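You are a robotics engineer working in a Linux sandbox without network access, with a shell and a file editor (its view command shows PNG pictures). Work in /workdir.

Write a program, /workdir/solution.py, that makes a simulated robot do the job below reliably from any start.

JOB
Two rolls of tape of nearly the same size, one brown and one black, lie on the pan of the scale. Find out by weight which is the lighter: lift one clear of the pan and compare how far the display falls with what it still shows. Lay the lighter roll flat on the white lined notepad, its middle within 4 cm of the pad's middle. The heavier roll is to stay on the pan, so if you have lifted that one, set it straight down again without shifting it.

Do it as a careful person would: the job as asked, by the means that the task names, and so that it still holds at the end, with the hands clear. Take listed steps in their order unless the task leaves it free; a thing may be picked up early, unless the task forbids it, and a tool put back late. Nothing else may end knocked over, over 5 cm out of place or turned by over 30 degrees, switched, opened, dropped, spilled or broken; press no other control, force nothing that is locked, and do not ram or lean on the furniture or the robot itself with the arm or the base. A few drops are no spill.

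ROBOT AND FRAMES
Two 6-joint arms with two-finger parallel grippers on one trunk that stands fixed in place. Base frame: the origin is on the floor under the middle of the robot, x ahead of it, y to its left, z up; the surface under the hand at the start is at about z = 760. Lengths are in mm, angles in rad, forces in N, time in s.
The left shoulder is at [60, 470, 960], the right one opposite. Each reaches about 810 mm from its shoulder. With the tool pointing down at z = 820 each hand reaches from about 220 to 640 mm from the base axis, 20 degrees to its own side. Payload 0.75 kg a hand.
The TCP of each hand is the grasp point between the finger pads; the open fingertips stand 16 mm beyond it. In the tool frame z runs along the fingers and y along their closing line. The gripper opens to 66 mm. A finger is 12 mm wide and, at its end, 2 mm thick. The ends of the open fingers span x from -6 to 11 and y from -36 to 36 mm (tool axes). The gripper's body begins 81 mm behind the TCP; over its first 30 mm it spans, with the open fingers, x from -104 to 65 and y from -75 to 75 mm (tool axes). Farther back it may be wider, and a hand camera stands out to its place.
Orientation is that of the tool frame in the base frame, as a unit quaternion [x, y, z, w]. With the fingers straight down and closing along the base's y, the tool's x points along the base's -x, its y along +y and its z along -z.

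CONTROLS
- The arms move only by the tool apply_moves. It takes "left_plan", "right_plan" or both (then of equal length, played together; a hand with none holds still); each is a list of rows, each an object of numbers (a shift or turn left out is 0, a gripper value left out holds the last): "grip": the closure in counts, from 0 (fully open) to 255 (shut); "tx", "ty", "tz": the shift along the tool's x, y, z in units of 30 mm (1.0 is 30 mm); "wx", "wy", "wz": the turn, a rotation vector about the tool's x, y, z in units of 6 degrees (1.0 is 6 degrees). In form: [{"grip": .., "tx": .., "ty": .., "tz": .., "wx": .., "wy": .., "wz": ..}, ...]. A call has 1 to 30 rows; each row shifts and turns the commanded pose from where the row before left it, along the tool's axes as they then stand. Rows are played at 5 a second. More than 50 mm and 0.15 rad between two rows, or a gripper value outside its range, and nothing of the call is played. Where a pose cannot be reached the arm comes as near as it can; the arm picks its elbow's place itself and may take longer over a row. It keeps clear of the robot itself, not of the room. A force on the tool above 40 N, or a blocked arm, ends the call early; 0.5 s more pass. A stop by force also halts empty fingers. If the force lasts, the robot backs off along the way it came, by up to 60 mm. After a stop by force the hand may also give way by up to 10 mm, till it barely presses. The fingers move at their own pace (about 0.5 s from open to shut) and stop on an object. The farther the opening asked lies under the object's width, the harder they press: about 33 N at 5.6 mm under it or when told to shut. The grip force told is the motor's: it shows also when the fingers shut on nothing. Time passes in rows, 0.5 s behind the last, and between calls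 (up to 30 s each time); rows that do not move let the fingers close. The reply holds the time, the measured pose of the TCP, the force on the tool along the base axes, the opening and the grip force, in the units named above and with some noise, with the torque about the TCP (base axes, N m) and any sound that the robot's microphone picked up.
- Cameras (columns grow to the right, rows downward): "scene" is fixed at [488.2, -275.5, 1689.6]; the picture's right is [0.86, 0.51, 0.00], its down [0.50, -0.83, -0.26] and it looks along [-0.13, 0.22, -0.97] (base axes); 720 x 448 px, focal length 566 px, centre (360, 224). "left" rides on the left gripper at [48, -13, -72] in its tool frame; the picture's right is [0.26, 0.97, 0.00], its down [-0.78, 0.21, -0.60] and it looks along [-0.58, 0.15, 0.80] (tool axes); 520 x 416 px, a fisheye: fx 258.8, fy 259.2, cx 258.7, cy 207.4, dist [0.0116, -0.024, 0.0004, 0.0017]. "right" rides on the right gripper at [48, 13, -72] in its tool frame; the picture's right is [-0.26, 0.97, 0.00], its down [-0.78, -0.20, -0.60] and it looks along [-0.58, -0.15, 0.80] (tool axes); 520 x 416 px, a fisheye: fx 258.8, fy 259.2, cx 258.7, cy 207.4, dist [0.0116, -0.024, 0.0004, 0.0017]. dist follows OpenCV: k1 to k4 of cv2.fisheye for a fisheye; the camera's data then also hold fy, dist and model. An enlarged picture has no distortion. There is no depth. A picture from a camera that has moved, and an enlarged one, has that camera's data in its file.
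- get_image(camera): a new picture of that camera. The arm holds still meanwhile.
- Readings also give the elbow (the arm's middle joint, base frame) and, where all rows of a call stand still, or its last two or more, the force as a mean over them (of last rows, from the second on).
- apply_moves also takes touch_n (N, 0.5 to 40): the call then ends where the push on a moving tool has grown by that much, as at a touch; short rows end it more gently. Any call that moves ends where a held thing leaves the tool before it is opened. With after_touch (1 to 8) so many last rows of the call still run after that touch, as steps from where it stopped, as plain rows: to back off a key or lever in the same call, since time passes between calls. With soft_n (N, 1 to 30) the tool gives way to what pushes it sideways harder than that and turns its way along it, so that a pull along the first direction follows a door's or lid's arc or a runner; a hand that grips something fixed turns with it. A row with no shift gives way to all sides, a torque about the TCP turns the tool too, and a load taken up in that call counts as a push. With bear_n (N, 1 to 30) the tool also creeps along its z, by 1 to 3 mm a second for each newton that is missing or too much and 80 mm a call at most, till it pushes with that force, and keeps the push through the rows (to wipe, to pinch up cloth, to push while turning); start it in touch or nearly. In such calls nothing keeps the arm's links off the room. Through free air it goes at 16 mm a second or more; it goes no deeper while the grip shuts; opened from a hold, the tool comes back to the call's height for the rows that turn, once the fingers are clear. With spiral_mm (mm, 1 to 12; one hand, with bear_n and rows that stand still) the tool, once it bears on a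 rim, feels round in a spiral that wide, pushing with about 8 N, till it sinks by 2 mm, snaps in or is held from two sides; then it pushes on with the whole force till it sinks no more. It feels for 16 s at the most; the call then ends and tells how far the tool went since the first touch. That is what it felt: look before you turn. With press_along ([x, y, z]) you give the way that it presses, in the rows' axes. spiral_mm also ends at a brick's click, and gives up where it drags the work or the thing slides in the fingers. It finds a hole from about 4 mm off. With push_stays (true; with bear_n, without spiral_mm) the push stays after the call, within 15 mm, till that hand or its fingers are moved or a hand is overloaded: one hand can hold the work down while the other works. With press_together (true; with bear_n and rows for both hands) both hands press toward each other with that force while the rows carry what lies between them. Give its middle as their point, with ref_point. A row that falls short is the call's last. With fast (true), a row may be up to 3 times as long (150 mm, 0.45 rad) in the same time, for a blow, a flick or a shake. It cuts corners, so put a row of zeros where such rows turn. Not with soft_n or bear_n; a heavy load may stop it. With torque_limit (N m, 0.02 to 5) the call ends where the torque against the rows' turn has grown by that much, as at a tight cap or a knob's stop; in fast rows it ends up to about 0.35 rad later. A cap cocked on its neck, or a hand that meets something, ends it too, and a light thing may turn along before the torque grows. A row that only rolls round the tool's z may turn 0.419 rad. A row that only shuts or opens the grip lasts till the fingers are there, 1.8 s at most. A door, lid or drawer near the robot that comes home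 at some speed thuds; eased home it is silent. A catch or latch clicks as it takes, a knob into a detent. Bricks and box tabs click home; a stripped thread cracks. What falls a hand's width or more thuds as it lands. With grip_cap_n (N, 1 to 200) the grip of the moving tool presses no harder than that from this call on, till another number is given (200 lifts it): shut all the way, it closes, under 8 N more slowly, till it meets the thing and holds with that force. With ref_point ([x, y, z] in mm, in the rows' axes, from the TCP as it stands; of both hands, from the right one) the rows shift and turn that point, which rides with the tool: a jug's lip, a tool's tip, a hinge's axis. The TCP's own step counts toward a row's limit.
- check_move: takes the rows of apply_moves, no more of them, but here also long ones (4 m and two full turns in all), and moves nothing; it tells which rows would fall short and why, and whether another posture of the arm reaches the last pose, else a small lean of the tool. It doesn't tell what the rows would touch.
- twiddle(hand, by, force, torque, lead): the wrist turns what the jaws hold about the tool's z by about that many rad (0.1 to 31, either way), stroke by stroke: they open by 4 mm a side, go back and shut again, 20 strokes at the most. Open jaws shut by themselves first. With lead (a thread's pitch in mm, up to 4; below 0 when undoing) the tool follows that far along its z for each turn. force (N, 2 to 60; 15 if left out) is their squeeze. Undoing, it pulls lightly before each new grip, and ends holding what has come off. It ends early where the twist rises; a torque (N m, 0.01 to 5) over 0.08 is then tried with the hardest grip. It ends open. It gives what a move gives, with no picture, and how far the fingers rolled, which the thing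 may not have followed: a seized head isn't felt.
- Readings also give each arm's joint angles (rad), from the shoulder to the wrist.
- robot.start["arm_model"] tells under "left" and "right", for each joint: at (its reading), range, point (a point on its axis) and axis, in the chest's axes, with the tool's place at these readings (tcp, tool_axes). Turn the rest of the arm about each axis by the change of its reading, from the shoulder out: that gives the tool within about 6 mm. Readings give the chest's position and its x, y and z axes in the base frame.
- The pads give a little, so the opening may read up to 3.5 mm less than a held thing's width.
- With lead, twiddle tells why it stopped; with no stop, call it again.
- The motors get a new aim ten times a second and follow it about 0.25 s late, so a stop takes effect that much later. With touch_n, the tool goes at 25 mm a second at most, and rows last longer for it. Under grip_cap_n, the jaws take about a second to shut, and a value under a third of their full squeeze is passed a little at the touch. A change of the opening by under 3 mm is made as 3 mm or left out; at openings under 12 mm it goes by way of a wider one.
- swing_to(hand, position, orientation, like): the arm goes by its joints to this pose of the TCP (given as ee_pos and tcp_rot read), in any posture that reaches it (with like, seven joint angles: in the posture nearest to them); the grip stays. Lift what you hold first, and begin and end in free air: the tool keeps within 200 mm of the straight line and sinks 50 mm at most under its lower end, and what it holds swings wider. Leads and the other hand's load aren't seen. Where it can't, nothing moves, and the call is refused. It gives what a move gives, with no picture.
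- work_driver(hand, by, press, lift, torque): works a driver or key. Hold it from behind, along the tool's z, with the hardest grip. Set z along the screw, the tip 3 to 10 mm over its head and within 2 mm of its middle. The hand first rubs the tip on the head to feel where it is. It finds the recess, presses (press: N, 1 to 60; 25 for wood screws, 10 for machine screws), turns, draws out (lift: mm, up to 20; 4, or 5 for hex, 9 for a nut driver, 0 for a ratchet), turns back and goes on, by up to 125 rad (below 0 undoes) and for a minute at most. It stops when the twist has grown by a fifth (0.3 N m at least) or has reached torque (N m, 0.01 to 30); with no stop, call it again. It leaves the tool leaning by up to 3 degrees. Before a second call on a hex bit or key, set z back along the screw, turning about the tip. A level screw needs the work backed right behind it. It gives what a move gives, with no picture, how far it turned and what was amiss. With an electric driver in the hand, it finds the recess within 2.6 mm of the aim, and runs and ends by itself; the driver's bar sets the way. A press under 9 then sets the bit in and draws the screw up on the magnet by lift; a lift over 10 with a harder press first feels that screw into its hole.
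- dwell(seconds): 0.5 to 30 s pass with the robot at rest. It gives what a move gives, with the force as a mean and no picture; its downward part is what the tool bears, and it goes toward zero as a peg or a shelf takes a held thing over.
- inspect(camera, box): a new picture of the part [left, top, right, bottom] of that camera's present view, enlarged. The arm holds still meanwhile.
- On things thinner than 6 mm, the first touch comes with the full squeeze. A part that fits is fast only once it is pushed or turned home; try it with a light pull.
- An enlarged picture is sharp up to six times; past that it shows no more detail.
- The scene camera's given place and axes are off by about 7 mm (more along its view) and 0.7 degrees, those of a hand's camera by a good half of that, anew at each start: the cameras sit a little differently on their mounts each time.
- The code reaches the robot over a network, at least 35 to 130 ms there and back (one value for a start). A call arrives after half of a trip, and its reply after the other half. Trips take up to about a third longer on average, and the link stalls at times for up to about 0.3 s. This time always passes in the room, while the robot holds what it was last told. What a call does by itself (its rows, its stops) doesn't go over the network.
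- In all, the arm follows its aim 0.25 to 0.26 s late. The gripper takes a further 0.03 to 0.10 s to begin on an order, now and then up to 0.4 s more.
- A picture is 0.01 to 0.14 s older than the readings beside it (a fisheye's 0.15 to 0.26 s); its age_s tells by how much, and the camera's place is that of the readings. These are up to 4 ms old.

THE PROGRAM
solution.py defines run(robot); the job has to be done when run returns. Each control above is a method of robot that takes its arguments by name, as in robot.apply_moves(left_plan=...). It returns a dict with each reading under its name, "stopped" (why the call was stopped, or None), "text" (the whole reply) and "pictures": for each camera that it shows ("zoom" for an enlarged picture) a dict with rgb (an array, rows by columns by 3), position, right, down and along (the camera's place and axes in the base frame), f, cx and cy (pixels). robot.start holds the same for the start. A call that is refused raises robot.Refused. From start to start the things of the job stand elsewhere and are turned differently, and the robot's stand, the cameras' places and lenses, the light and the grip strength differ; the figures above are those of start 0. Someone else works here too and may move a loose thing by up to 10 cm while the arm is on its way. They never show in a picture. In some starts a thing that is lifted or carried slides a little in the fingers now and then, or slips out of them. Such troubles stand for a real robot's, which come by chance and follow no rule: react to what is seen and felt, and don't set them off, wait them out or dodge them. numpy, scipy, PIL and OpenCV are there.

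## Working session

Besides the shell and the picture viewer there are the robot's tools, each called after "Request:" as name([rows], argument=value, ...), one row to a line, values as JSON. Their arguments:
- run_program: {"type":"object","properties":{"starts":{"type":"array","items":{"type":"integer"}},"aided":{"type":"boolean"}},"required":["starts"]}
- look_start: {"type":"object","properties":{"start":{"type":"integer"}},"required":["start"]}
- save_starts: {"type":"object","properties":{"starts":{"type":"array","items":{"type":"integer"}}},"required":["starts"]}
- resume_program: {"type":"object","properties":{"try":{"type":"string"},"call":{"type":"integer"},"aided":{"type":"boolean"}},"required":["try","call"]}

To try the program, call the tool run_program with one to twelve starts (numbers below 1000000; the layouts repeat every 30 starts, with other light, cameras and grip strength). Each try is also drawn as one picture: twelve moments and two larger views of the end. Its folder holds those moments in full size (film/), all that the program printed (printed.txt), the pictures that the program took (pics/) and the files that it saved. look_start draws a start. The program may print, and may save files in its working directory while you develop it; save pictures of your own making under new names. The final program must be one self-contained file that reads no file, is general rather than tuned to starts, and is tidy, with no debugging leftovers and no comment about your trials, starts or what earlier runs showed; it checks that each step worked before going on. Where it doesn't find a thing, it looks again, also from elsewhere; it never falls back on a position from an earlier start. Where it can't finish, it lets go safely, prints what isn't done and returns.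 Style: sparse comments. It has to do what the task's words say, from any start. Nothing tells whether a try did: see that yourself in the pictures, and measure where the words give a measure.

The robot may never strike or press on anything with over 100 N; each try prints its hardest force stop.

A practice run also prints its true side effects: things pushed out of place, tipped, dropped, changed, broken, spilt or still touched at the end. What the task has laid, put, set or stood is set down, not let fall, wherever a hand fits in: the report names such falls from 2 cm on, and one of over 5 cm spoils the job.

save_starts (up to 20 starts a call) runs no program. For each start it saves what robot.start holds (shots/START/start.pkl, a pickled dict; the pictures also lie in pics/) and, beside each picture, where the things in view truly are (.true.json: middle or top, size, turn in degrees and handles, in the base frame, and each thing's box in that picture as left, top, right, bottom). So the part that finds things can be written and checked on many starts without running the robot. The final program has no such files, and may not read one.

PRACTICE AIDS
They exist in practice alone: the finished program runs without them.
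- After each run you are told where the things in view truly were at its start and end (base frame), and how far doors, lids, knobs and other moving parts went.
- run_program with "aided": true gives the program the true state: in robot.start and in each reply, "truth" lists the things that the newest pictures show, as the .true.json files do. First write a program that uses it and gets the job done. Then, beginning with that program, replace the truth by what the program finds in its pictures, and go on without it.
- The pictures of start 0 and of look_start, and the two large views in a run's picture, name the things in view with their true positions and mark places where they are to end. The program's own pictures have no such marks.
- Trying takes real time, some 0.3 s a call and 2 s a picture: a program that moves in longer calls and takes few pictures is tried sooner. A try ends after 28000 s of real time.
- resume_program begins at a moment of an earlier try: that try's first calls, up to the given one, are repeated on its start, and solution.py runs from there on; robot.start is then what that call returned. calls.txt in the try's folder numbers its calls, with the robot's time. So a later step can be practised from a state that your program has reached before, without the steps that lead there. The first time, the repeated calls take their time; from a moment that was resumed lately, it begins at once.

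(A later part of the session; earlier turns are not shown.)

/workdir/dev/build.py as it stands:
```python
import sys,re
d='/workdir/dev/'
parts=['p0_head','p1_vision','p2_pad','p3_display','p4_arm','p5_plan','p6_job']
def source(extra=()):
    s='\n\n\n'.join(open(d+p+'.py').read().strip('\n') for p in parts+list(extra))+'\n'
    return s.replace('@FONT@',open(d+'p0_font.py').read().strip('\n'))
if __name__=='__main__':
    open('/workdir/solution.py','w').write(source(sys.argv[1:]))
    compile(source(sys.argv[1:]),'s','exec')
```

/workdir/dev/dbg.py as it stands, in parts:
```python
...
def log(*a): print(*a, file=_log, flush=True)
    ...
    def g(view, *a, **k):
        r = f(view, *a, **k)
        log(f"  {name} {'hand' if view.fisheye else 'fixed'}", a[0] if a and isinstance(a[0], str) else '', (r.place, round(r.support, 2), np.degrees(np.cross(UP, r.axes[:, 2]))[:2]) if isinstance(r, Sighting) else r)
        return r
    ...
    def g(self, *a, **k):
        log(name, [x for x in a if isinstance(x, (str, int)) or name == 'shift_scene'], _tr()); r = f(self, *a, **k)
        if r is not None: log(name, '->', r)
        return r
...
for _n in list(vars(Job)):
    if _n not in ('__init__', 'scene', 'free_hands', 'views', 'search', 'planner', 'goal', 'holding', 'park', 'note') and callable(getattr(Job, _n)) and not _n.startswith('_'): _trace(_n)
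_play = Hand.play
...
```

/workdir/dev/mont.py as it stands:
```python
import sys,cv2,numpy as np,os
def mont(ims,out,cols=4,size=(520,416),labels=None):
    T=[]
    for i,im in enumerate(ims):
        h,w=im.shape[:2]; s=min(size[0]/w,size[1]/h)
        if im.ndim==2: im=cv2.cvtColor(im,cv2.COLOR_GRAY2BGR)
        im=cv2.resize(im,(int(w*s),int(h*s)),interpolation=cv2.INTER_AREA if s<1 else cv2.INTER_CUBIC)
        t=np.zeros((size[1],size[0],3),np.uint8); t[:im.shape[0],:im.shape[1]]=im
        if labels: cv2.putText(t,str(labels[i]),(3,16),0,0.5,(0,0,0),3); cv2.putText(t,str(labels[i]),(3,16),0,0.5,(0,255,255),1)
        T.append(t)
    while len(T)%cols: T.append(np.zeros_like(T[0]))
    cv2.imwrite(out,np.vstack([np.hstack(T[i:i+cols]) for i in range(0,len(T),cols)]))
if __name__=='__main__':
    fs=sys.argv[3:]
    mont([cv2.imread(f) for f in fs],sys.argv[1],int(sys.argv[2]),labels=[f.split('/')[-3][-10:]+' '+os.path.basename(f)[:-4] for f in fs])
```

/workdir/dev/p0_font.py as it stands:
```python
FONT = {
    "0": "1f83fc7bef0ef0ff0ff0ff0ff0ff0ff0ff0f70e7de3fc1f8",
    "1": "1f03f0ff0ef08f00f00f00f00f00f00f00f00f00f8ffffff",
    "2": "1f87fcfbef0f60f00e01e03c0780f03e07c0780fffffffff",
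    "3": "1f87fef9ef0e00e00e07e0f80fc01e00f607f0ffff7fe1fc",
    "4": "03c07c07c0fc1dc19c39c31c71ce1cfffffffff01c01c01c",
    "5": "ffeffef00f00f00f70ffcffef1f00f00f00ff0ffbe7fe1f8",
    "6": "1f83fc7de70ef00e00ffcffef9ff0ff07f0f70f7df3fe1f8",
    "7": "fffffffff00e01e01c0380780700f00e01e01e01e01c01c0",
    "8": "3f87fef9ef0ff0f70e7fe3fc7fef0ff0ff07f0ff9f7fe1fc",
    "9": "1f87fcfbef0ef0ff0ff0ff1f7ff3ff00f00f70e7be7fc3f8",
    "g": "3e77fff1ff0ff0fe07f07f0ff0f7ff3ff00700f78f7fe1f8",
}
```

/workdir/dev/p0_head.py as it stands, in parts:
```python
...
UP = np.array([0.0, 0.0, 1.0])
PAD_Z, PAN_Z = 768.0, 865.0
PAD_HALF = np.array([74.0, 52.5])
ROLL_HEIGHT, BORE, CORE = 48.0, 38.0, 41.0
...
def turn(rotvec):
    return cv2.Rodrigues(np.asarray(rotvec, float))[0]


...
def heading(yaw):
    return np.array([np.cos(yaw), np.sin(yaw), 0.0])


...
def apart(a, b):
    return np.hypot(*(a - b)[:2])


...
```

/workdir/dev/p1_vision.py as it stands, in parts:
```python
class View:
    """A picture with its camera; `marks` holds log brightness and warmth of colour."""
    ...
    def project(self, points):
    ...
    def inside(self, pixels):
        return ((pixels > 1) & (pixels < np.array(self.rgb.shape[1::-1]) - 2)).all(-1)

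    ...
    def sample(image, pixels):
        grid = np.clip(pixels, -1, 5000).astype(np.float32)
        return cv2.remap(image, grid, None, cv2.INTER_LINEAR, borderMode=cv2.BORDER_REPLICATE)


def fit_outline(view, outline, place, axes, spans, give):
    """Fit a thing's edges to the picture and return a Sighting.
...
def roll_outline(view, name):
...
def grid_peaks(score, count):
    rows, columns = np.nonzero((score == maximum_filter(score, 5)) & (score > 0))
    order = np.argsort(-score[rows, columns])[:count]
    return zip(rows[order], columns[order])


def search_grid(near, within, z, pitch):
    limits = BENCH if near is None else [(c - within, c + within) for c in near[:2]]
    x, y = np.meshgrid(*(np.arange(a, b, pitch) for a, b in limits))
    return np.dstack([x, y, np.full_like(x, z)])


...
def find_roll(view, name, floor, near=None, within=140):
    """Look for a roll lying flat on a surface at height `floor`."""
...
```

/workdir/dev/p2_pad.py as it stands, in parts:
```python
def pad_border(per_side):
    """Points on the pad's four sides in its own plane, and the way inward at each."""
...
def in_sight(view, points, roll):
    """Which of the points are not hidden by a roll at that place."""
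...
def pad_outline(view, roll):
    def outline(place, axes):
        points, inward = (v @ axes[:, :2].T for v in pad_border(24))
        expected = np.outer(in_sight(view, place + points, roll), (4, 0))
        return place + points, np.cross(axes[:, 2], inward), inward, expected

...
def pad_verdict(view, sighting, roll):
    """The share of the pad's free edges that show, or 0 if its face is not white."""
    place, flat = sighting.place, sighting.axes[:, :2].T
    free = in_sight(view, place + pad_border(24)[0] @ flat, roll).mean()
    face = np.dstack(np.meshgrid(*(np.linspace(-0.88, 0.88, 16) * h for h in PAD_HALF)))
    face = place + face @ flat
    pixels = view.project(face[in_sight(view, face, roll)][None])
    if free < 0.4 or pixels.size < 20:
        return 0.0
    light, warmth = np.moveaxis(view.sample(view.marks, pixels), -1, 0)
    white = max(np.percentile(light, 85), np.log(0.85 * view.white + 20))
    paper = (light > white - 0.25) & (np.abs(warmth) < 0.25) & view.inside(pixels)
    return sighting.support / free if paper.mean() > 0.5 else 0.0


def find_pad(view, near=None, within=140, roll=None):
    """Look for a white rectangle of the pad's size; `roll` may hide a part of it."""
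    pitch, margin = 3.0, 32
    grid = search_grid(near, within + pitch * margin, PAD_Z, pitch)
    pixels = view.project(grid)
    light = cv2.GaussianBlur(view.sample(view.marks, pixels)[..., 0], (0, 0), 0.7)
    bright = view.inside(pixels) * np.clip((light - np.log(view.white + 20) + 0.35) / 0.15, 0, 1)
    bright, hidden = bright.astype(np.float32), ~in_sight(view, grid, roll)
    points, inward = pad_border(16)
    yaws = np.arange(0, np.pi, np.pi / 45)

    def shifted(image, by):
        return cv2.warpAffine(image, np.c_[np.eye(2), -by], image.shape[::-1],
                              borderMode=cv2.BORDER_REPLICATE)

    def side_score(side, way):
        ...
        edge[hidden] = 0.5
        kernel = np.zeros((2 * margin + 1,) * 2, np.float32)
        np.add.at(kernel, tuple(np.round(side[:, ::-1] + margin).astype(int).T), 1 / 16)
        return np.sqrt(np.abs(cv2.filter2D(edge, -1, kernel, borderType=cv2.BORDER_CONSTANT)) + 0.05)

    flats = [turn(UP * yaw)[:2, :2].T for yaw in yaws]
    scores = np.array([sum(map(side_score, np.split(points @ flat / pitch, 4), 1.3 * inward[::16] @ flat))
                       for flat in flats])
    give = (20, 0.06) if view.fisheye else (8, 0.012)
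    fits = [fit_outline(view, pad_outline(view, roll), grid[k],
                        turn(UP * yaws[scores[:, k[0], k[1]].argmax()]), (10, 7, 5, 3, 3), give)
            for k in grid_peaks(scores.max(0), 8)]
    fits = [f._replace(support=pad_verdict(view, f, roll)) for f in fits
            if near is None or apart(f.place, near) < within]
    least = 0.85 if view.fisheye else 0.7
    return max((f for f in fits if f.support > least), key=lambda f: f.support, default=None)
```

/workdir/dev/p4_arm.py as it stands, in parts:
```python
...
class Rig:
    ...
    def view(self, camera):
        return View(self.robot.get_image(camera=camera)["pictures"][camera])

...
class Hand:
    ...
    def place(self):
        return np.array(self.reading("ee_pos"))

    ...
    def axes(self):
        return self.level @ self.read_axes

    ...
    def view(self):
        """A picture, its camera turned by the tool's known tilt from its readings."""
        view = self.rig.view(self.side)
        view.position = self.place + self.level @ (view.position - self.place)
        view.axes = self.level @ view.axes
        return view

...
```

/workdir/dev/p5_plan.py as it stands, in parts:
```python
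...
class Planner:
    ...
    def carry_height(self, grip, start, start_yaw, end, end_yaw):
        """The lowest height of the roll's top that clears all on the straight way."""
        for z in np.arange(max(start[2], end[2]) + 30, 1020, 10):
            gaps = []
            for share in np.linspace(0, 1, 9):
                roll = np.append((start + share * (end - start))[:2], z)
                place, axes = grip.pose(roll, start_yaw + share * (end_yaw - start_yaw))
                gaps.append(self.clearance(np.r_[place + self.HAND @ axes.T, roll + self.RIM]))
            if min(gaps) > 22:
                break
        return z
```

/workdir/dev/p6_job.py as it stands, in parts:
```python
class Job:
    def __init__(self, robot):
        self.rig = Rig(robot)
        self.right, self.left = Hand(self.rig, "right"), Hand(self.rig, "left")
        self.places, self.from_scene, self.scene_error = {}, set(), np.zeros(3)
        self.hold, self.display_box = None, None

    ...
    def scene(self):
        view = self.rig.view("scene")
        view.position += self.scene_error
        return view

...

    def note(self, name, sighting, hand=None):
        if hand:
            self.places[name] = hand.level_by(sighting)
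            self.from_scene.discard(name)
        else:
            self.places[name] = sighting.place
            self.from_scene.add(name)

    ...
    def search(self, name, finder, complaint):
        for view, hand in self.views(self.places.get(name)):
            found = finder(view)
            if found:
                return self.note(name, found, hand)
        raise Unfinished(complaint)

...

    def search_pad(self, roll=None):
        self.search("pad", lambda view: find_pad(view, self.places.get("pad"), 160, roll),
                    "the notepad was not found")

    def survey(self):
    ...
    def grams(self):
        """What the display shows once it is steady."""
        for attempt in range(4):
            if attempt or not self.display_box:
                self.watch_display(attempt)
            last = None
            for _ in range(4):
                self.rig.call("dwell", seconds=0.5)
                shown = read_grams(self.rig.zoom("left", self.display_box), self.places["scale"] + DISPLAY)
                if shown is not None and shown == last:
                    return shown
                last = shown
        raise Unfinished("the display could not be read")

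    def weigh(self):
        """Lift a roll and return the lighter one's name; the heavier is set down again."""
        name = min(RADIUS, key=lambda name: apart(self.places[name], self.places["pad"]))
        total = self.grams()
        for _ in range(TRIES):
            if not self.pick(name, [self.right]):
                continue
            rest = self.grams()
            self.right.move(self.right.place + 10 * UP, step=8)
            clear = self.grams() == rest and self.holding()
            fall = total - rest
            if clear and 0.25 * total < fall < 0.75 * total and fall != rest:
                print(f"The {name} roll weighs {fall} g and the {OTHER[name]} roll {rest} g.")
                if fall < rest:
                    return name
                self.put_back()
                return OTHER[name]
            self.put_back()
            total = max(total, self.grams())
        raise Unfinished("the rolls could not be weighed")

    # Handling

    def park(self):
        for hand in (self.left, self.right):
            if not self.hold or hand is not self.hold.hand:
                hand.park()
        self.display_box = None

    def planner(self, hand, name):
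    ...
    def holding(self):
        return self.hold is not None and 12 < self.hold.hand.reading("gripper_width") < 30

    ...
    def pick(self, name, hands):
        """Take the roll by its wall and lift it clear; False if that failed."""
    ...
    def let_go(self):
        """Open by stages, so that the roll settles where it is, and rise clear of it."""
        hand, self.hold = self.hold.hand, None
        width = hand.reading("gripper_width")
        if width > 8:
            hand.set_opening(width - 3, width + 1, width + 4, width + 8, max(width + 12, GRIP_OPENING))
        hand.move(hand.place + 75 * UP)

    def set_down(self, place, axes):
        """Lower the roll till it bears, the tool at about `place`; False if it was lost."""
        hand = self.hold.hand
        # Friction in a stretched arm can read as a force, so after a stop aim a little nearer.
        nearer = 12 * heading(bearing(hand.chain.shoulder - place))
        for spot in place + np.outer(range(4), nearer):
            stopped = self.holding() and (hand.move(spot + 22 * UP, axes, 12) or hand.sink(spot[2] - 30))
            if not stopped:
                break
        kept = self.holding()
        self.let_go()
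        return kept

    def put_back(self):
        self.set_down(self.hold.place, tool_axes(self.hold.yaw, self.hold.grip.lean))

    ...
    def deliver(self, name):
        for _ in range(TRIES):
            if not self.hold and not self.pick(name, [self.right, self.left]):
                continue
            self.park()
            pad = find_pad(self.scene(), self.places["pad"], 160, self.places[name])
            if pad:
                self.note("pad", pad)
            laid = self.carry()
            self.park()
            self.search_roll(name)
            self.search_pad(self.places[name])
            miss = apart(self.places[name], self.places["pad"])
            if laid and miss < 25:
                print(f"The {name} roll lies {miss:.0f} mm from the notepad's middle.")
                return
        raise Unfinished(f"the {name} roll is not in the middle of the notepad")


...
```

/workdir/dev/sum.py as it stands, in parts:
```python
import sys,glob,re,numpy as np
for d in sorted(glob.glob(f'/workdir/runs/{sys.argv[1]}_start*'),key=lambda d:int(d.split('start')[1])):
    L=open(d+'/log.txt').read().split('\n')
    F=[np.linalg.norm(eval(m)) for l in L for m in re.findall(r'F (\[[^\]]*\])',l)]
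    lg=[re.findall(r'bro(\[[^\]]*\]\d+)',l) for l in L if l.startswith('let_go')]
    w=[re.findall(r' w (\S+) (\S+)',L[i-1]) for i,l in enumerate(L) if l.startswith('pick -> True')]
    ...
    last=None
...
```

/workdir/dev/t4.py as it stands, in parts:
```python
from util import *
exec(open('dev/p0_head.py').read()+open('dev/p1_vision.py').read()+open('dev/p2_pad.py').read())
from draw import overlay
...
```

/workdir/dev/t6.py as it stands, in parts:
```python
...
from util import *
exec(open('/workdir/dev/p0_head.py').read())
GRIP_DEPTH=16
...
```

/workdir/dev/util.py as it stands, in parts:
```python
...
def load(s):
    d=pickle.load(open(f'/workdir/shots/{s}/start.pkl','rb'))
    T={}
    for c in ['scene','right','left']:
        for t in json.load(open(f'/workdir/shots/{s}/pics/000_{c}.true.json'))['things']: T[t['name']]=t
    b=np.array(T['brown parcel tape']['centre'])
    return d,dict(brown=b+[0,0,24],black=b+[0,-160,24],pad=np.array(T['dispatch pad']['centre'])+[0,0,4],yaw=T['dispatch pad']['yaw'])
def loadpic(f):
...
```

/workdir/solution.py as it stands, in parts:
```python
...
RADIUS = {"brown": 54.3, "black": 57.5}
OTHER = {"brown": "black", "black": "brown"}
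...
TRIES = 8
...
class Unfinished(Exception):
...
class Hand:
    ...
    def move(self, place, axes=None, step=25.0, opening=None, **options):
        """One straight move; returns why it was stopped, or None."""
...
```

```bash
cd /workdir && python3 - <<'E'
s=open('dev/p2_pad.py').read()
s=s.replace('''    paper = (light > white - 0.25) &''','''    paper = (light > white - (0.25 if roll is None else 0.55)) &''')
s=s.replace('''    bright = view.inside(pixels) * np.clip((light - np.log(view.white + 20) + 0.35) / 0.15, 0, 1)
''','''    shade = 0.35 if roll is None else 0.65
    bright = view.inside(pixels) * np.clip((light - np.log(view.white + 20) + shade) / 0.15, 0, 1)
''')
open('dev/p2_pad.py','w').write(s)
E
(python3 dev/t11.py 0 > /tmp/a.txt &  python3 dev/t11.py 1 > /tmp/b.txt; wait); cat /tmp/a.txt /tmp/b.txt; python3 - <<'E'
import sys; sys.path.insert(0,'/workdir/dev')
from util import *
import build
exec(build.source())
ims=[]
for d,c in [('016_start48',(320,107,780)),('016_start57',(361,156,780)),('015_start50',(328,-90,780)),('011_start23',(380,150,780))]:
    f=sorted(glob.glob(f'/workdir/runs/{d}/pics/*scene.png'))[-1]
    p=loadpic(f); v=View(p); u=v.project(np.array(c,float)).astype(int)
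    im=cv2.copyMakeBorder(p['rgb'][...,::-1].copy(),100,100,100,100,0)[u[1]+20:u[1]+180,u[0]+20:u[0]+180]
    ims.append(cv2.resize(im,(380,380),interpolation=cv2.INTER_CUBIC))
cv2.imwrite('/tmp/m.png',np.hstack(ims))
E
```

```text
011_start18 None good None bad 53 [ 0.66  0.68  1.   -0.02  0.04 -0.  ]
011_start21 1 good [ 0.96  0.75  1.   -0.18 -0.09  0.06] bad 31 [ 0.62  0.66  1.   -0.2  -0.08 -0.01]
011_start23 2 good [ 0.91  0.56  1.   -0.06  0.01  0.04] bad 90 [0.72 0.68 1.   0.03 0.05 0.05]
011_start27 0 good [ 0.97  0.79  1.   -0.09  0.    0.06] bad 34 [ 0.76  0.61  1.   -0.02  0.02  0.04]
014_start24 1 good [ 0.99  0.76  0.98 -0.06  0.1   0.04] bad 80 [ 0.69  0.65  1.   -0.05 -0.02 -0.02]
015_start30 1 good [ 0.93  0.64  1.   -0.14 -0.03  0.05] bad 37 [ 0.69  0.52  1.   -0.02  0.02 -0.02]
015_start38 1 good [0.99 0.73 1.   0.03 0.08 0.01] bad 59 [ 0.63  0.64  1.   -0.14 -0.01 -0.02]
016_start42 1 good [ 1.    0.72  1.   -0.05  0.04  0.02] bad 81 [ 0.66  0.69  0.98 -0.11 -0.06 -0.03]
016_start45 0 good [ 0.97  0.67  1.   -0.16 -0.04  0.05] bad 16 [ 0.68  0.72  1.   -0.15 -0.03  0.03]
016_start49 0 good [ 0.97  0.74  0.95 -0.19  0.06  0.04] bad 80 [ 0.65  0.74  1.   -0.05 -0.01 -0.03]
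016_start52 0 good [ 0.93  0.76  1.   -0.15 -0.07  0.06] bad 77 [ 0.62  0.72  1.   -0.06 -0.02 -0.01]
016_start57 None good None bad 66 [ 0.66  0.72  1.   -0.03  0.03 -0.01]
010_start17 1 good [ 0.95  0.69  0.91 -0.19 -0.05  0.06] bad 31 [ 0.77  0.48  1.   -0.04 -0.02 -0.  ]
011_start28 1 good [ 0.96  0.75  1.   -0.18 -0.04  0.05] bad 39 [ 0.77  0.52  0.98 -0.12 -0.05 -0.01]
015_start35 0 good [ 0.99  0.76  1.   -0.14 -0.05  0.05] bad 68 [ 0.68  0.67  1.   -0.09 -0.04 -0.01]
015_start37 1 good [ 0.98  0.58  1.   -0.22 -0.12  0.05] bad 30 [ 0.61  0.51  1.   -0.2  -0.14 -0.  ]
015_start43 0 good [ 1.    0.67  1.   -0.08  0.08  0.06] bad 77 [ 0.67  0.7   1.    0.05  0.11 -0.01]
016_start44 1 good [ 1.    0.62  1.   -0.02  0.03  0.05] bad 70 [ 0.7   0.62  1.   -0.15 -0.08 -0.02]
016_start46 None good None bad 95 [ 0.61  0.73  1.   -0.07 -0.01 -0.03]
016_start48 None good None bad 72 [ 0.64  0.73  1.   -0.09 -0.03 -0.01]
016_start53 1 good [ 0.93  0.64  1.   -0.13 -0.02  0.05] bad 84 [ 0.66  0.69  1.    0.01  0.05 -0.02]
```

View /tmp/m.png

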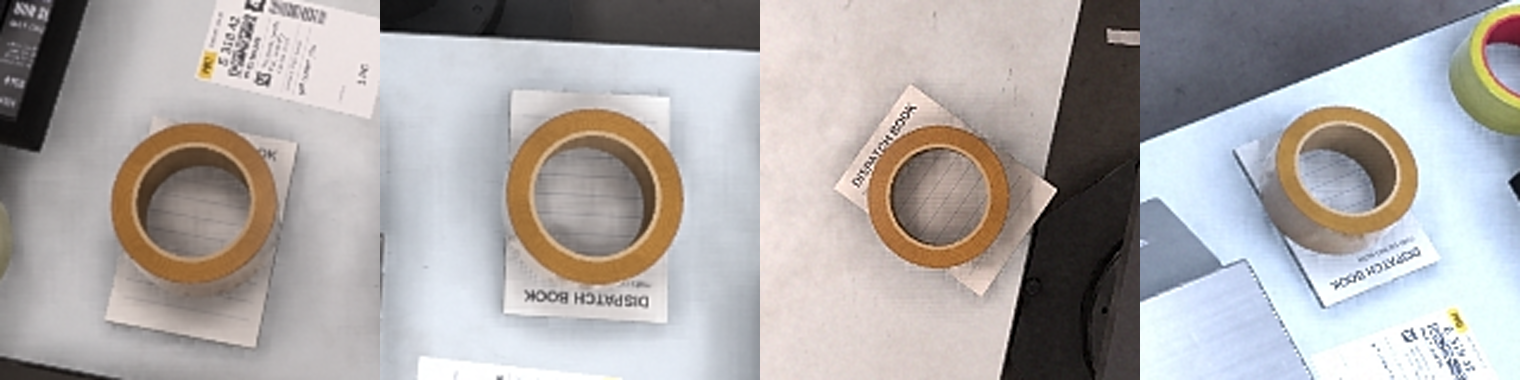

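```bash
cd /workdir && python3 - <<'E'
s=open('dev/p2_pad.py').read()
a=s.index('def find_pad(')
s=s[:a]+'''def pad_guesses(view, near, roll):
    """Places and axes at which a bright rectangle of the pad's size may lie."""
    pitch, margin = 3.0, 32
    grid = search_grid(near, PAD_DRIFT + pitch * margin, PAD_Z, pitch)
    pixels = view.project(grid)
    light = cv2.GaussianBlur(view.sample(view.marks, pixels)[..., 0], (0, 0), 0.7)
    bright = view.inside(pixels) * np.clip((light - np.log(view.white + 20) + 0.35) / 0.15, 0, 1)
    bright, hidden = bright.astype(np.float32), ~in_sight(view, grid, roll)
    points, inward = pad_border(16)
    yaws = np.arange(0, np.pi, np.pi / 45)

    def shifted(image, by):
        return cv2.warpAffine(image, np.c_[np.eye(2), -by], image.shape[::-1],
                              borderMode=cv2.BORDER_REPLICATE)

    def side_score(side, way):
        edge = np.clip((shifted(light, way) - shifted(light, -way)) / 0.04, 0, 1) * shifted(bright, way)
        edge[hidden] = 0.5
        kernel = np.zeros((2 * margin + 1,) * 2, np.float32)
        np.add.at(kernel, tuple(np.round(side[:, ::-1] + margin).astype(int).T), 1 / 16)
        return np.sqrt(np.abs(cv2.filter2D(edge, -1, kernel, borderType=cv2.BORDER_CONSTANT)) + 0.05)

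    flats = [turn(UP * yaw)[:2, :2].T for yaw in yaws]
    scores = np.array([sum(map(side_score, np.split(points @ flat / pitch, 4), 1.3 * inward[::16] @ flat))
                       for flat in flats])
    return [(grid[k], turn(UP * yaws[scores[:, k[0], k[1]].argmax()]))
            for k in grid_peaks(scores.max(0), 12)]


def find_pad(view, last=None, roll=None):
    """Look for the notepad, near its last sighting if there is one; `roll` may hide a part of it."""
    give, least = ((20, 0.06), 0.85) if view.fisheye else ((8, 0.012), 0.8)

    def fit(place, axes, spans, credit=0.0):
        found = fit_outline(view, pad_outline(view, roll), place, axes, spans, give)
        return found._replace(support=pad_verdict(view, found, roll) + credit)

    fits = [fit(*guess, (10, 7, 5, 3, 3)) for guess in pad_guesses(view, last and last.place, roll)]
    if last:
        fits = [f for f in fits if apart(f.place, last.place) < PAD_DRIFT]
        fits.append(fit(last.place, last.axes, (5, 3, 3), 0.1))
    return max((f for f in fits if f.support > least), key=lambda f: f.support, default=None)
'''
open('dev/p2_pad.py','w').write(s)
s=open('dev/p0_head.py').read()
s=s.replace('PAD_HALF = np.array([74.0, 52.5])','PAD_HALF, PAD_DRIFT = np.array([74.0, 52.5]), 160.0')
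open('dev/p0_head.py','w').write(s)
E
cat > dev/t11.py <<'E'
import sys,re,os; sys.path.insert(0,'/workdir/dev')
from util import *
import build
exec(build.source())
R=[]
for d in sorted(glob.glob('/workdir/runs/0*_start*'))[int(sys.argv[1])::2]:
    if not os.path.exists(d+'/log.txt'): continue
    L=open(d+'/log.txt').read()
    b=re.findall(r'bro(\[[^\]]*\])',L); p=re.findall(r'dis(\[[^\]]*\])',L)
    if not b or 'carry ->' not in L: continue
    pics=sorted(glob.glob(d+'/pics/*scene.png'))
    for f in pics[1:]:
        first=find_pad(View(loadpic(f)))
        if first: break
    v=View(loadpic(pics[-1])); t=np.array(eval(b[-1]))+(0,0,24.)
    r=find_roll(v,'brown',764,t,60)
    s=find_pad(v,first,r.place)
    # as if the pad had been elsewhere before
    w=[find_pad(v,first._replace(place=first.place+k*heading(a)),r.place) for k,a in ((40,1),(70,3))]
    err=np.linalg.norm(first.place[:2]-eval(p[0])[:2])
    R.append((first.support,s.support if s else 0))
    o=[x and round(apart(x.place,first.place)) for x in [s]+w]
    if err>35 or any(x is None or x>8 for x in o): print(d[14:],round(err),o,[x and round(x.support,2) for x in [s]+w])
R=np.array(R); print(np.sort(R[:,0]).round(2)[:8],np.sort(R[:,1]).round(2)[:8])
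E
(python3 dev/t11.py 0 > /tmp/a.txt &  python3 dev/t11.py 1 > /tmp/b.txt; wait); cat /tmp/a.txt /tmp/b.txt
```

```text
[0.81 0.96 0.97 0.99 1.   1.   1.   1.  ] [0.95 0.98 1.01 1.02 1.03 1.04 1.05 1.06]
016_start48 10 [2, None, None] [np.float64(1.07), None, None]
[0.81 0.9  0.91 0.95 0.98 0.99 1.   1.  ] [0.97 1.03 1.04 1.05 1.06 1.07 1.07 1.07]
```

```bash
cd /workdir && python3 - <<'E'
s=open('dev/p2_pad.py').read()
s=s.replace('''    give, least = ((20, 0.06), 0.85) if view.fisheye else ((8, 0.012), 0.8)
''','''    give = (20, 0.06) if view.fisheye else (8, 0.012)
    least = 0.85 if view.fisheye else 0.7 if roll is None else 0.8
''')
open('dev/p2_pad.py','w').write(s)
E
cat > dev/t12.py <<'E'
import sys,re,os; sys.path.insert(0,'/workdir/dev')
from util import *
import build
exec(build.source())
np.set_printoptions(precision=0,suppress=True)
ims=[]
for d in sorted(glob.glob('/workdir/runs/016_start*')):
    for s in pickle.load(open(d+'/snaps.pkl','rb')):
        v=View(s['pic']); v.position=s['place']+s['level']@(v.position-s['place']); v.axes=s['level']@v.axes
        e=s['expected']
        f=fit_outline(v,roll_outline(v,'brown'),e,np.eye(3),(12,9,7,5,4,3,2,2),(15,0.25))
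        t=s['truth']['brown parcel tape']
        tl=np.degrees(np.cross(UP,f.axes[:,2])); y=s['axes'][:,1]; 
        print(d[-2:],s['tag'],f.place-e,round(f.support,2),'tilt pitch/roll',round(tl@y),round(tl@np.cross(y,UP)),'true',t['tilt'],np.array(t['centre'])+(0,0,24)-e,'lean',round(np.degrees(np.arccos(-s['axes'][2,2]))))
        im=s['pic']['rgb'][...,::-1].copy()
        for u in v.project(roll_outline(v,'brown')(f.place,f.axes)[0]): cv2.circle(im,tuple(int(c) for c in np.clip(u,-99,999)),2,(0,255,0),-1)
        cv2.putText(im,d[-2:]+s['tag'],(5,410),0,1,(0,255,255),2); ims.append(cv2.resize(im,(260,208),interpolation=cv2.INTER_AREA))
ims+=[ims[0]*0]*(-len(ims)%6)
cv2.imwrite('/tmp/m.png',np.vstack([np.hstack(ims[k:k+6]) for k in range(0,len(ims),6)]))
E
python3 dev/t12.py
```

```text
41 pre [-1. -1.  2.] 0.61 tilt pitch/roll 1 0 true 0 [ 0. 10. -4.] lean 23
41 held [-2.  5. -4.] 0.29 tilt pitch/roll 3 5 true 0 [ -7.   3. -46.] lean 23
42 pre [-3. -1.  3.] 0.66 tilt pitch/roll 0 1 true 0 [ 0. -1.  3.] lean 23
42 held [-11.   1.   7.] 0.61 tilt pitch/roll -5 -2 true 4 [-9.  4.  4.] lean 23
44 pre [-3. -3.  5.] 0.59 tilt pitch/roll 0 1 true 0 [-2. -0.  9.] lean 23
44 held [ -4. -10.   7.] 0.54 tilt pitch/roll -2 0 true 1 [-6. -1. 11.] lean 23
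45 pre [-3. -0.  2.] 0.4 tilt pitch/roll 0 0 true 0 [-4.  1.  7.] lean 18
45 held [-0. -4.  6.] 0.4 tilt pitch/roll 0 0 true 1 [ 0. -1.  9.] lean 17
46 pre [-2. -2.  4.] 0.72 tilt pitch/roll 0 0 true 0 [1. 2. 0.] lean 18
46 held [-3. -4.  8.] 0.6 tilt pitch/roll -1 0 true 2 [-2.  1.  3.] lean 17
47 pre [ 3.  0. -4.] 0.43 tilt pitch/roll 9 8 true 0 [-10.   1.   1.] lean 28
47 held [ 9.  6. -3.] 0.34 tilt pitch/roll 10 0 true 10 [-4. -6. 10.] lean 28
48 pre [-4. -3.  3.] 0.53 tilt pitch/roll 0 0 true 0 [-4.  1. 10.] lean 22
48 held [-7. -7.  5.] 0.34 tilt pitch/roll -8 3 true 6 [-0. -5. 15.] lean 23
49 pre [-1.  0. -1.] 0.71 tilt pitch/roll 0 1 true 0 [-11. -11.   0.] lean 23
49 held [4. 3. 2.] 0.7 tilt pitch/roll 0 0 true 1 [ -3. -10.   2.] lean 23
51 pre [-0.  1. -2.] 0.76 tilt pitch/roll 0 0 true 0 [ 2.  3. -2.] lean 18
51 held [-6. -0.  4.] 0.65 tilt pitch/roll 0 -3 true 2 [-5.  3.  3.] lean 18
52 pre [ 3.  3. -0.] 0.37 tilt pitch/roll 2 5 true 0 [53. -7.  7.] lean 33
52 pre [ 4.  1. -4.] 0.58 tilt pitch/roll 8 6 true 0 [-7.  5.  7.] lean 39
52 held [ 2. -6. -3.] 0.54 tilt pitch/roll -4 1 true 2 [-10.  -4.   4.] lean 38
53 pre [ 2. -0. -1.] 0.49 tilt pitch/roll 4 3 true 0 [-1.  5.  2.] lean 44
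53 held [-2. -2. -5.] 0.46 tilt pitch/roll 0 6 true 11 [-4.  5. -5.] lean 43
57 pre [-1. -2.  1.] 0.52 tilt pitch/roll 0 0 true 0 [-4. 10. 10.] lean 33
57 held [ 1. -4.  5.] 0.39 tilt pitch/roll -5 -4 true 15 [-11.   8.   8.] lean 33
```

View /tmp/m.png

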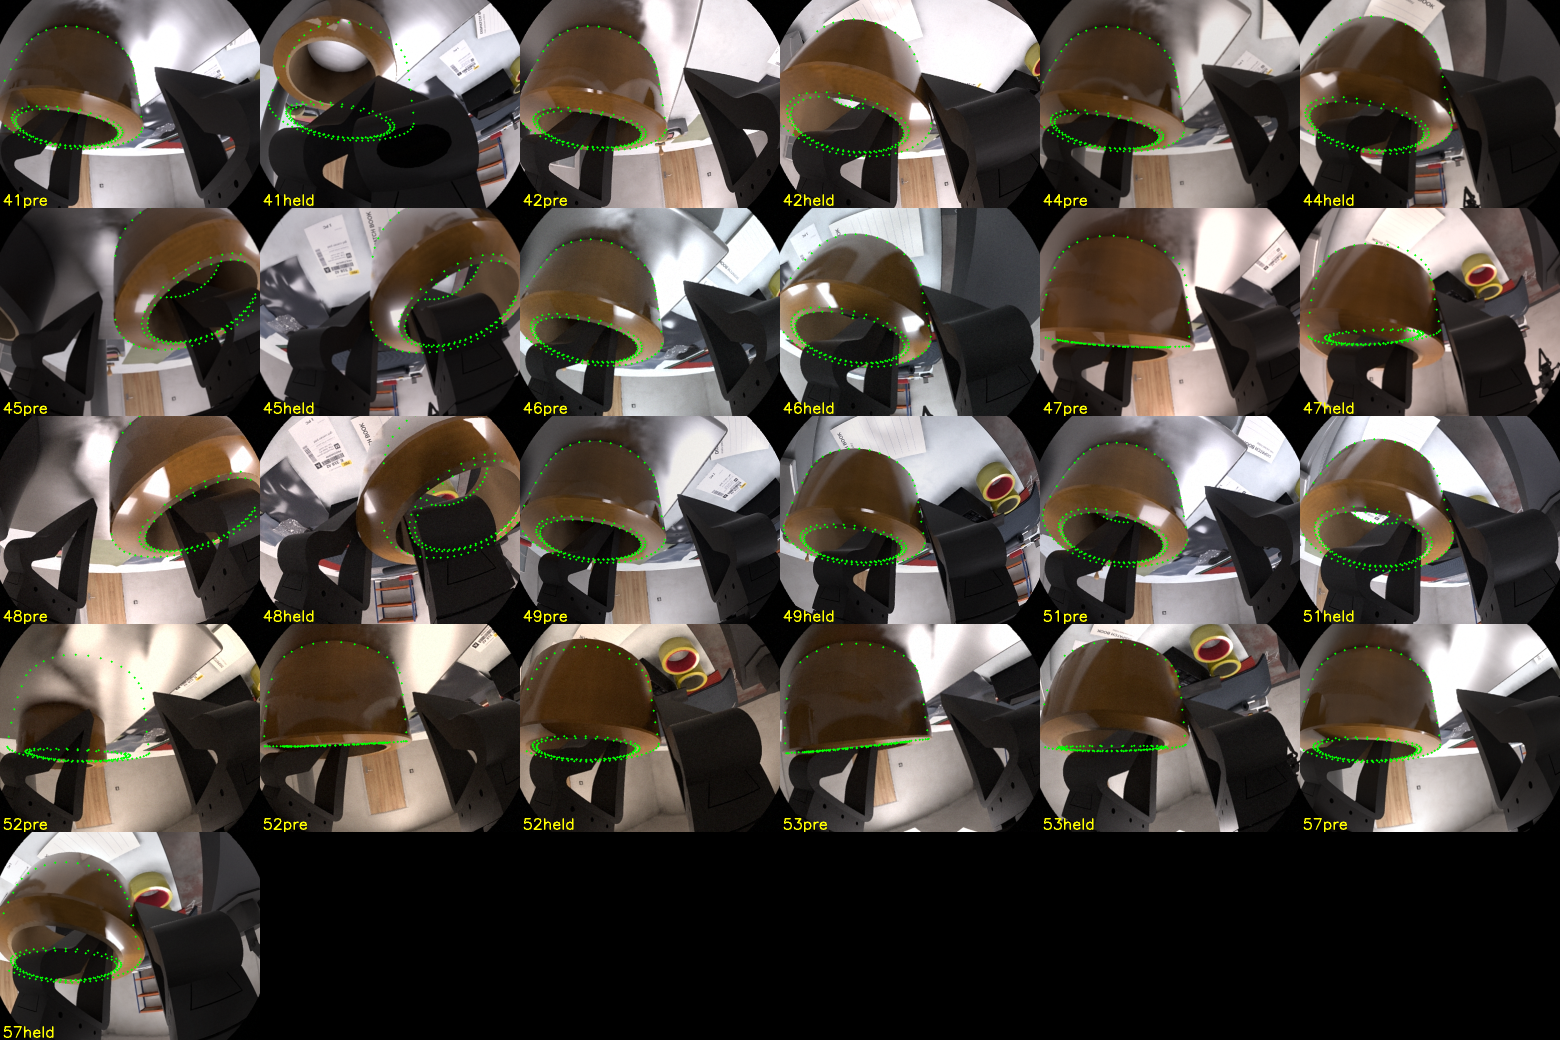

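```bash
cd /workdir && python3 - <<'E'
s=open('dev/p2_pad.py').read()
s=s.replace('''def find_pad(view, last=None, roll=None):
    """Look for the notepad, near its last sighting if there is one; `roll` may hide a part of it."""''','''def find_pad(view, near=None, axes=None, roll=None):
    """Look for the notepad, round the pose it was last seen in if any; `roll` may hide a part."""''')
s=s.replace('''    fits = [fit(*guess, (10, 7, 5, 3, 3)) for guess in pad_guesses(view, last and last.place, roll)]
    if last:
        fits = [f for f in fits if apart(f.place, last.place) < PAD_DRIFT]
        fits.append(fit(last.place, last.axes, (5, 3, 3), 0.1))
''','''    fits = [fit(*guess, (10, 7, 5, 3, 3)) for guess in pad_guesses(view, near, roll)]
    if near is not None:
        fits = [f for f in fits if apart(f.place, near) < PAD_DRIFT] + [fit(near, axes, (5, 3, 3), 0.1)]
''')
s=s.replace('''    def fit(place, axes, spans, credit=0.0):
        found = fit_outline(view, pad_outline(view, roll), place, axes, spans, give)''','''    def fit(pose, spans, credit=0.0):
        found = fit_outline(view, pad_outline(view, roll), *pose, spans, give)''').replace('fit(*guess, (10','fit(guess, (10').replace('fit(near, axes, (5','fit((near, axes), (5')
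open('dev/p2_pad.py','w').write(s)

s=open('dev/p6_job.py').read()
s=s.replace('''        self.places, self.from_scene, self.scene_error = {}, set(), np.zeros(3)
''','''        self.places, self.axes = {}, {}
        self.from_scene, self.scene_error = set(), np.zeros(3)
''')
s=s.replace('''    def note(self, name, sighting, hand=None):
''','''    def note(self, name, sighting, hand=None):
        self.axes[name] = sighting.axes
''')
s=s.replace('''    def search_pad(self, roll=None):
        self.search("pad", lambda view: find_pad(view, self.places.get("pad"), 160, roll),
                    "the notepad was not found")
''','''    def pad_in(self, view, roll):
        return find_pad(view, self.places.get("pad"), self.axes.get("pad"), roll)

    def search_pad(self, roll=None):
        self.search("pad", lambda view: self.pad_in(view, roll), "the notepad was not found")
''')
s=s.replace('''pad = find_pad(self.scene(), self.places["pad"], 160, self.places[name])''','''pad = self.pad_in(self.scene(), self.places[name])''')
s=s.replace('''        for attempt in range(4):
            if attempt or not self.display_box:
''','''        for attempt in range(4):
            if attempt and not self.hold:
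                self.right.park()
            if attempt or not self.display_box:
''')
a=s.index('    def weigh('); b=s.index('    # Handling')
s=s[:a]+'''    def grams_left(self):
        """Raise the held roll till the display falls no further; None if the roll is lost."""
        last = None
        for _ in range(5):
            if last is not None:
                self.right.move(self.right.place + 10 * UP, step=8)
            if not self.holding():
                break
            shown = self.grams()
            if shown == last and self.holding():
                return shown
            last = shown
        return None

    def weigh(self):
        """Lift a roll and return the lighter one's name; the heavier is set down again."""
        name = min(RADIUS, key=lambda name: apart(self.places[name], self.places["pad"]))
        total = self.grams()
        for _ in range(TRIES):
            if not self.pick(name, [self.right]):
                continue
            rest = self.grams_left()
            if rest is None:
                self.put_back()
            elif not 0 < abs(total - 2 * rest) < total / 2:
                self.put_back()
                total = self.grams()
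            else:
                print(f"The {name} roll weighs {total - rest} g and the {OTHER[name]} roll {rest} g.")
                if total - rest < rest:
                    return name
                self.put_back()
                return OTHER[name]
        raise Unfinished("the rolls could not be weighed")

'''+s[b:]
s=s.replace('''        hand.move(hand.place + 75 * UP)

    def set_down''','''        hand.move(hand.place + (70 if width > 8 else 40) * UP)

    def set_down''')
s=s.replace('hand.move(spot + 22 * UP, axes, 12)','hand.move(spot + 28 * UP, axes, 12)')
open('dev/p6_job.py','w').write(s)

s=open('dev/p5_plan.py').read()
s=s.replace('''        """The lowest height of the roll's top that clears all on the straight way."""
''','''        """The lowest height of the roll's top that clears all on the straight way."""
        droop = 25 * grip.lean * UP
''').replace("roll + self.RIM]))\n            if min(gaps) > 22","roll - droop + self.RIM]))\n            if min(gaps) > 22")
open('dev/p5_plan.py','w').write(s)
s=open('dev/dbg.py').read()
s=s.replace("'park', 'note')","'park', 'note', 'pad_in')")
open('dev/dbg.py','w').write(s)
E
python3 dev/build.py dbg; grep -n droop solution.py
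```

```text
711:        droop = 25 * grip.lean * UP
717:                gaps.append(self.clearance(np.r_[place + self.HAND @ axes.T, roll - droop + self.RIM]))
```

Request:
run_program(starts=[41,48], aided=true)

```text
start 41: the program ran to its end; ended at 54 s after 40 calls; force stops 0; side effects: none; picture: runs/017_start41/film.png
truly, at the start (base frame, mm): brown parcel tape middle [490.0, -147.0, 889.0], turned -90.0 degrees; dispatch pad middle [346.0, 54.0, 764.0], turned -114.0 degrees; parcel scale tare button middle [346.0, -287.0, 824.0], slid to -0.0 (shut 0.0, open 2.0); duct tape middle [490.0, -307.0, 889.0], turned -90.0 degrees; parcel scale middle [490.0, -227.0, 970.0], turned -90.0 degrees; shipping label middle [505.0, 115.0, 761.0], its own corners [[464.0, 52.0, 761.0], [540.0, 48.0, 761.0], [546.0, 178.0, 761.0], [470.0, 182.0, 761.0]], 100% lying open; amber parcel tape middle [318.0, 329.0, 782.0], turned -90.0 degrees
truly, at the end (base frame, mm): brown parcel tape middle [343.0, 52.0, 792.0], turned -89.0 degrees; dispatch pad middle [346.0, 55.0, 764.0], turned -114.0 degrees; yellow parcel tape middle [336.0, 434.0, 784.0], turned -90.0 degrees; black divider board middle [472.0, 397.0, 835.0], turned -111.0 degrees; parcel scale tare button middle [346.0, -287.0, 824.0], slid to -0.0 (shut 0.0, open 2.0); duct tape middle [490.0, -307.0, 889.0], turned -90.0 degrees; amber parcel tape middle [318.0, 329.0, 782.0], turned -90.0 degrees; black grip box middle [497.0, 367.0, 797.0], turned -93.0 degrees; mat grip pack middle [463.0, 301.0, 776.0], turned -93.0 degrees
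truly, parts that move: parcel scale tare button slides from 0 (shut) to 2 (open) mm: -0 at the start, -0 to -0 on the way, -0 at the end
The brown roll weighs 200 g and the black roll 240 g.
The brown roll lies 4 mm from the notepad's middle.
The black roll lies on the pan.

start 48: the program ran to its end; ended at 70 s after 51 calls; force stops 0; side effects: none; picture: runs/017_start48/film.png
truly, at the start (base frame, mm): brown parcel tape middle [440.0, -109.0, 889.0], turned -90.0 degrees; dispatch pad middle [310.0, 101.0, 764.0], turned -90.0 degrees; duct tape middle [440.0, -269.0, 889.0], turned -90.0 degrees; parcel scale tare button middle [296.0, -249.0, 824.0], slid to -0.0 (shut 0.0, open 2.0); parcel scale middle [440.0, -189.0, 970.0], turned -90.0 degrees; amber parcel tape middle [268.0, 279.0, 782.0], turned -90.0 degrees; mat grip pack middle [413.0, 251.0, 776.0], turned -93.0 degrees; black divider board middle [422.0, 347.0, 835.0], turned -112.0 degrees; mat grip pack middle [411.0, 296.0, 776.0], turned -93.0 degrees; shipping label middle [455.0, 65.0, 761.0], its own corners [[414.0, 2.0, 761.0], [490.0, -2.0, 761.0], [496.0, 128.0, 761.0], [420.0, 132.0, 761.0]], 100% lying open; mat grip pack middle [419.0, 295.0, 768.0], turned -93.0 degrees; black grip box middle [447.0, 317.0, 797.0], turned -93.0 degrees; mat grip pack middle [421.0, 340.0, 776.0], turned -93.0 degrees; mat grip pack middle [417.0, 340.0, 768.0], turned -93.0 degrees; yellow parcel tape middle [286.0, 384.0, 784.0], turned -90.0 degrees; orange crayon marker middle [509.0, 306.0, 774.0], turned 177.0 degrees
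truly, at the end (base frame, mm): brown parcel tape middle [318.0, 105.0, 792.0], turned -36.0 degrees; dispatch pad middle [310.0, 101.0, 764.0], turned -90.0 degrees; yellow parcel tape middle [286.0, 384.0, 784.0], turned -90.0 degrees; black divider board middle [422.0, 347.0, 835.0], turned -112.0 degrees; duct tape middle [440.0, -269.0, 889.0], turned -90.0 degrees; mat grip pack middle [421.0, 340.0, 776.0], turned -93.0 degrees; mat grip pack middle [417.0, 340.0, 768.0], turned -93.0 degrees; parcel scale tare button middle [296.0, -249.0, 824.0], slid to -0.0 (shut 0.0, open 2.0); amber parcel tape middle [268.0, 279.0, 782.0], turned -90.0 degrees; black grip box middle [447.0, 317.0, 797.0], turned -93.0 degrees; mat grip pack middle [411.0, 296.0, 776.0], turned -93.0 degrees; grey doormat middle [519.0, 756.0, 775.0], its own corners [[134.0, 1051.0, 730.0], [130.0, 533.0, 731.0], [913.0, 476.0, 778.0], [929.0, 961.0, 778.0]], 100% lying open; mat grip pack middle [419.0, 295.0, 768.0], turned -93.0 degrees; grey doormat middle [527.0, 752.0, 770.0], its own corners [[141.0, 1048.0, 729.0], [135.0, 530.0, 729.0], [919.0, 475.0, 773.0], [937.0, 960.0, 773.0]], 100% lying open; mat grip pack middle [413.0, 251.0, 776.0], turned -93.0 degrees
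truly, parts that move: parcel scale tare button slides from 0 (shut) to 2 (open) mm: -0 at the start, -0 to -0 on the way, -0 at the end
The brown roll weighs 200 g and the black roll 240 g.
The brown roll lies 6 mm from the notepad's middle.
The black roll lies on the pan.
```

```bash
cd /workdir && python3 dev/sum.py 017
```

```text
017_start41 maxF 27 picks 1 w [[('16.2', '30.6')]] let_go [['[343, 52, 792]0']] none 0
017_start48 maxF 28 picks 1 w [[('16.6', '33.1')]] let_go [['[318, 106, 803]12']] none 0
```

```bash
cd /workdir; ls; ls dev; wc -l dev/p*.py; cat dev/build.py
```

```text
dev
pics
runs
shots
solution.py
start0
a.png
b.png
base0.py
build.py
dbg.py
draw.py
exp1.py
exp2.py
exp3.py
kin.py
m_right0.png
m_right1.png
m_right2.png
m_right3.png
m_scene0.png
m_scene1.png
m_scene2.png
m_scene3.png
mont.py
p0_font.py
p0_head.py
p1_old.py
p1_vision.py
p2_pad.py
p3_display.py
p4_arm.py
p5_plan.py
p6_job.py
snap.py
sum.py
t1.py
t10.py
t11.py
t12.py
t2.py
t3.py
t4.py
t5.py
t6.py
t7.py
t8.py
t9.py
util.py
   13 dev/p0_font.py
   71 dev/p0_head.py
  186 dev/p1_old.py
  199 dev/p1_vision.py
   87 dev/p2_pad.py
   66 dev/p3_display.py
  198 dev/p4_arm.py
   81 dev/p5_plan.py
  274 dev/p6_job.py
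 1175 total
import sys,re
d='/workdir/dev/'
parts=['p0_head','p1_vision','p2_pad','p3_display','p4_arm','p5_plan','p6_job']
def source(extra=()):
    s='\n\n\n'.join(open(d+p+'.py').read().strip('\n') for p in parts+list(extra))+'\n'
    return s.replace('@FONT@',open(d+'p0_font.py').read().strip('\n'))
if __name__=='__main__':
    open('/workdir/solution.py','w').write(source(sys.argv[1:]))
    compile(source(sys.argv[1:]),'s','exec')
```

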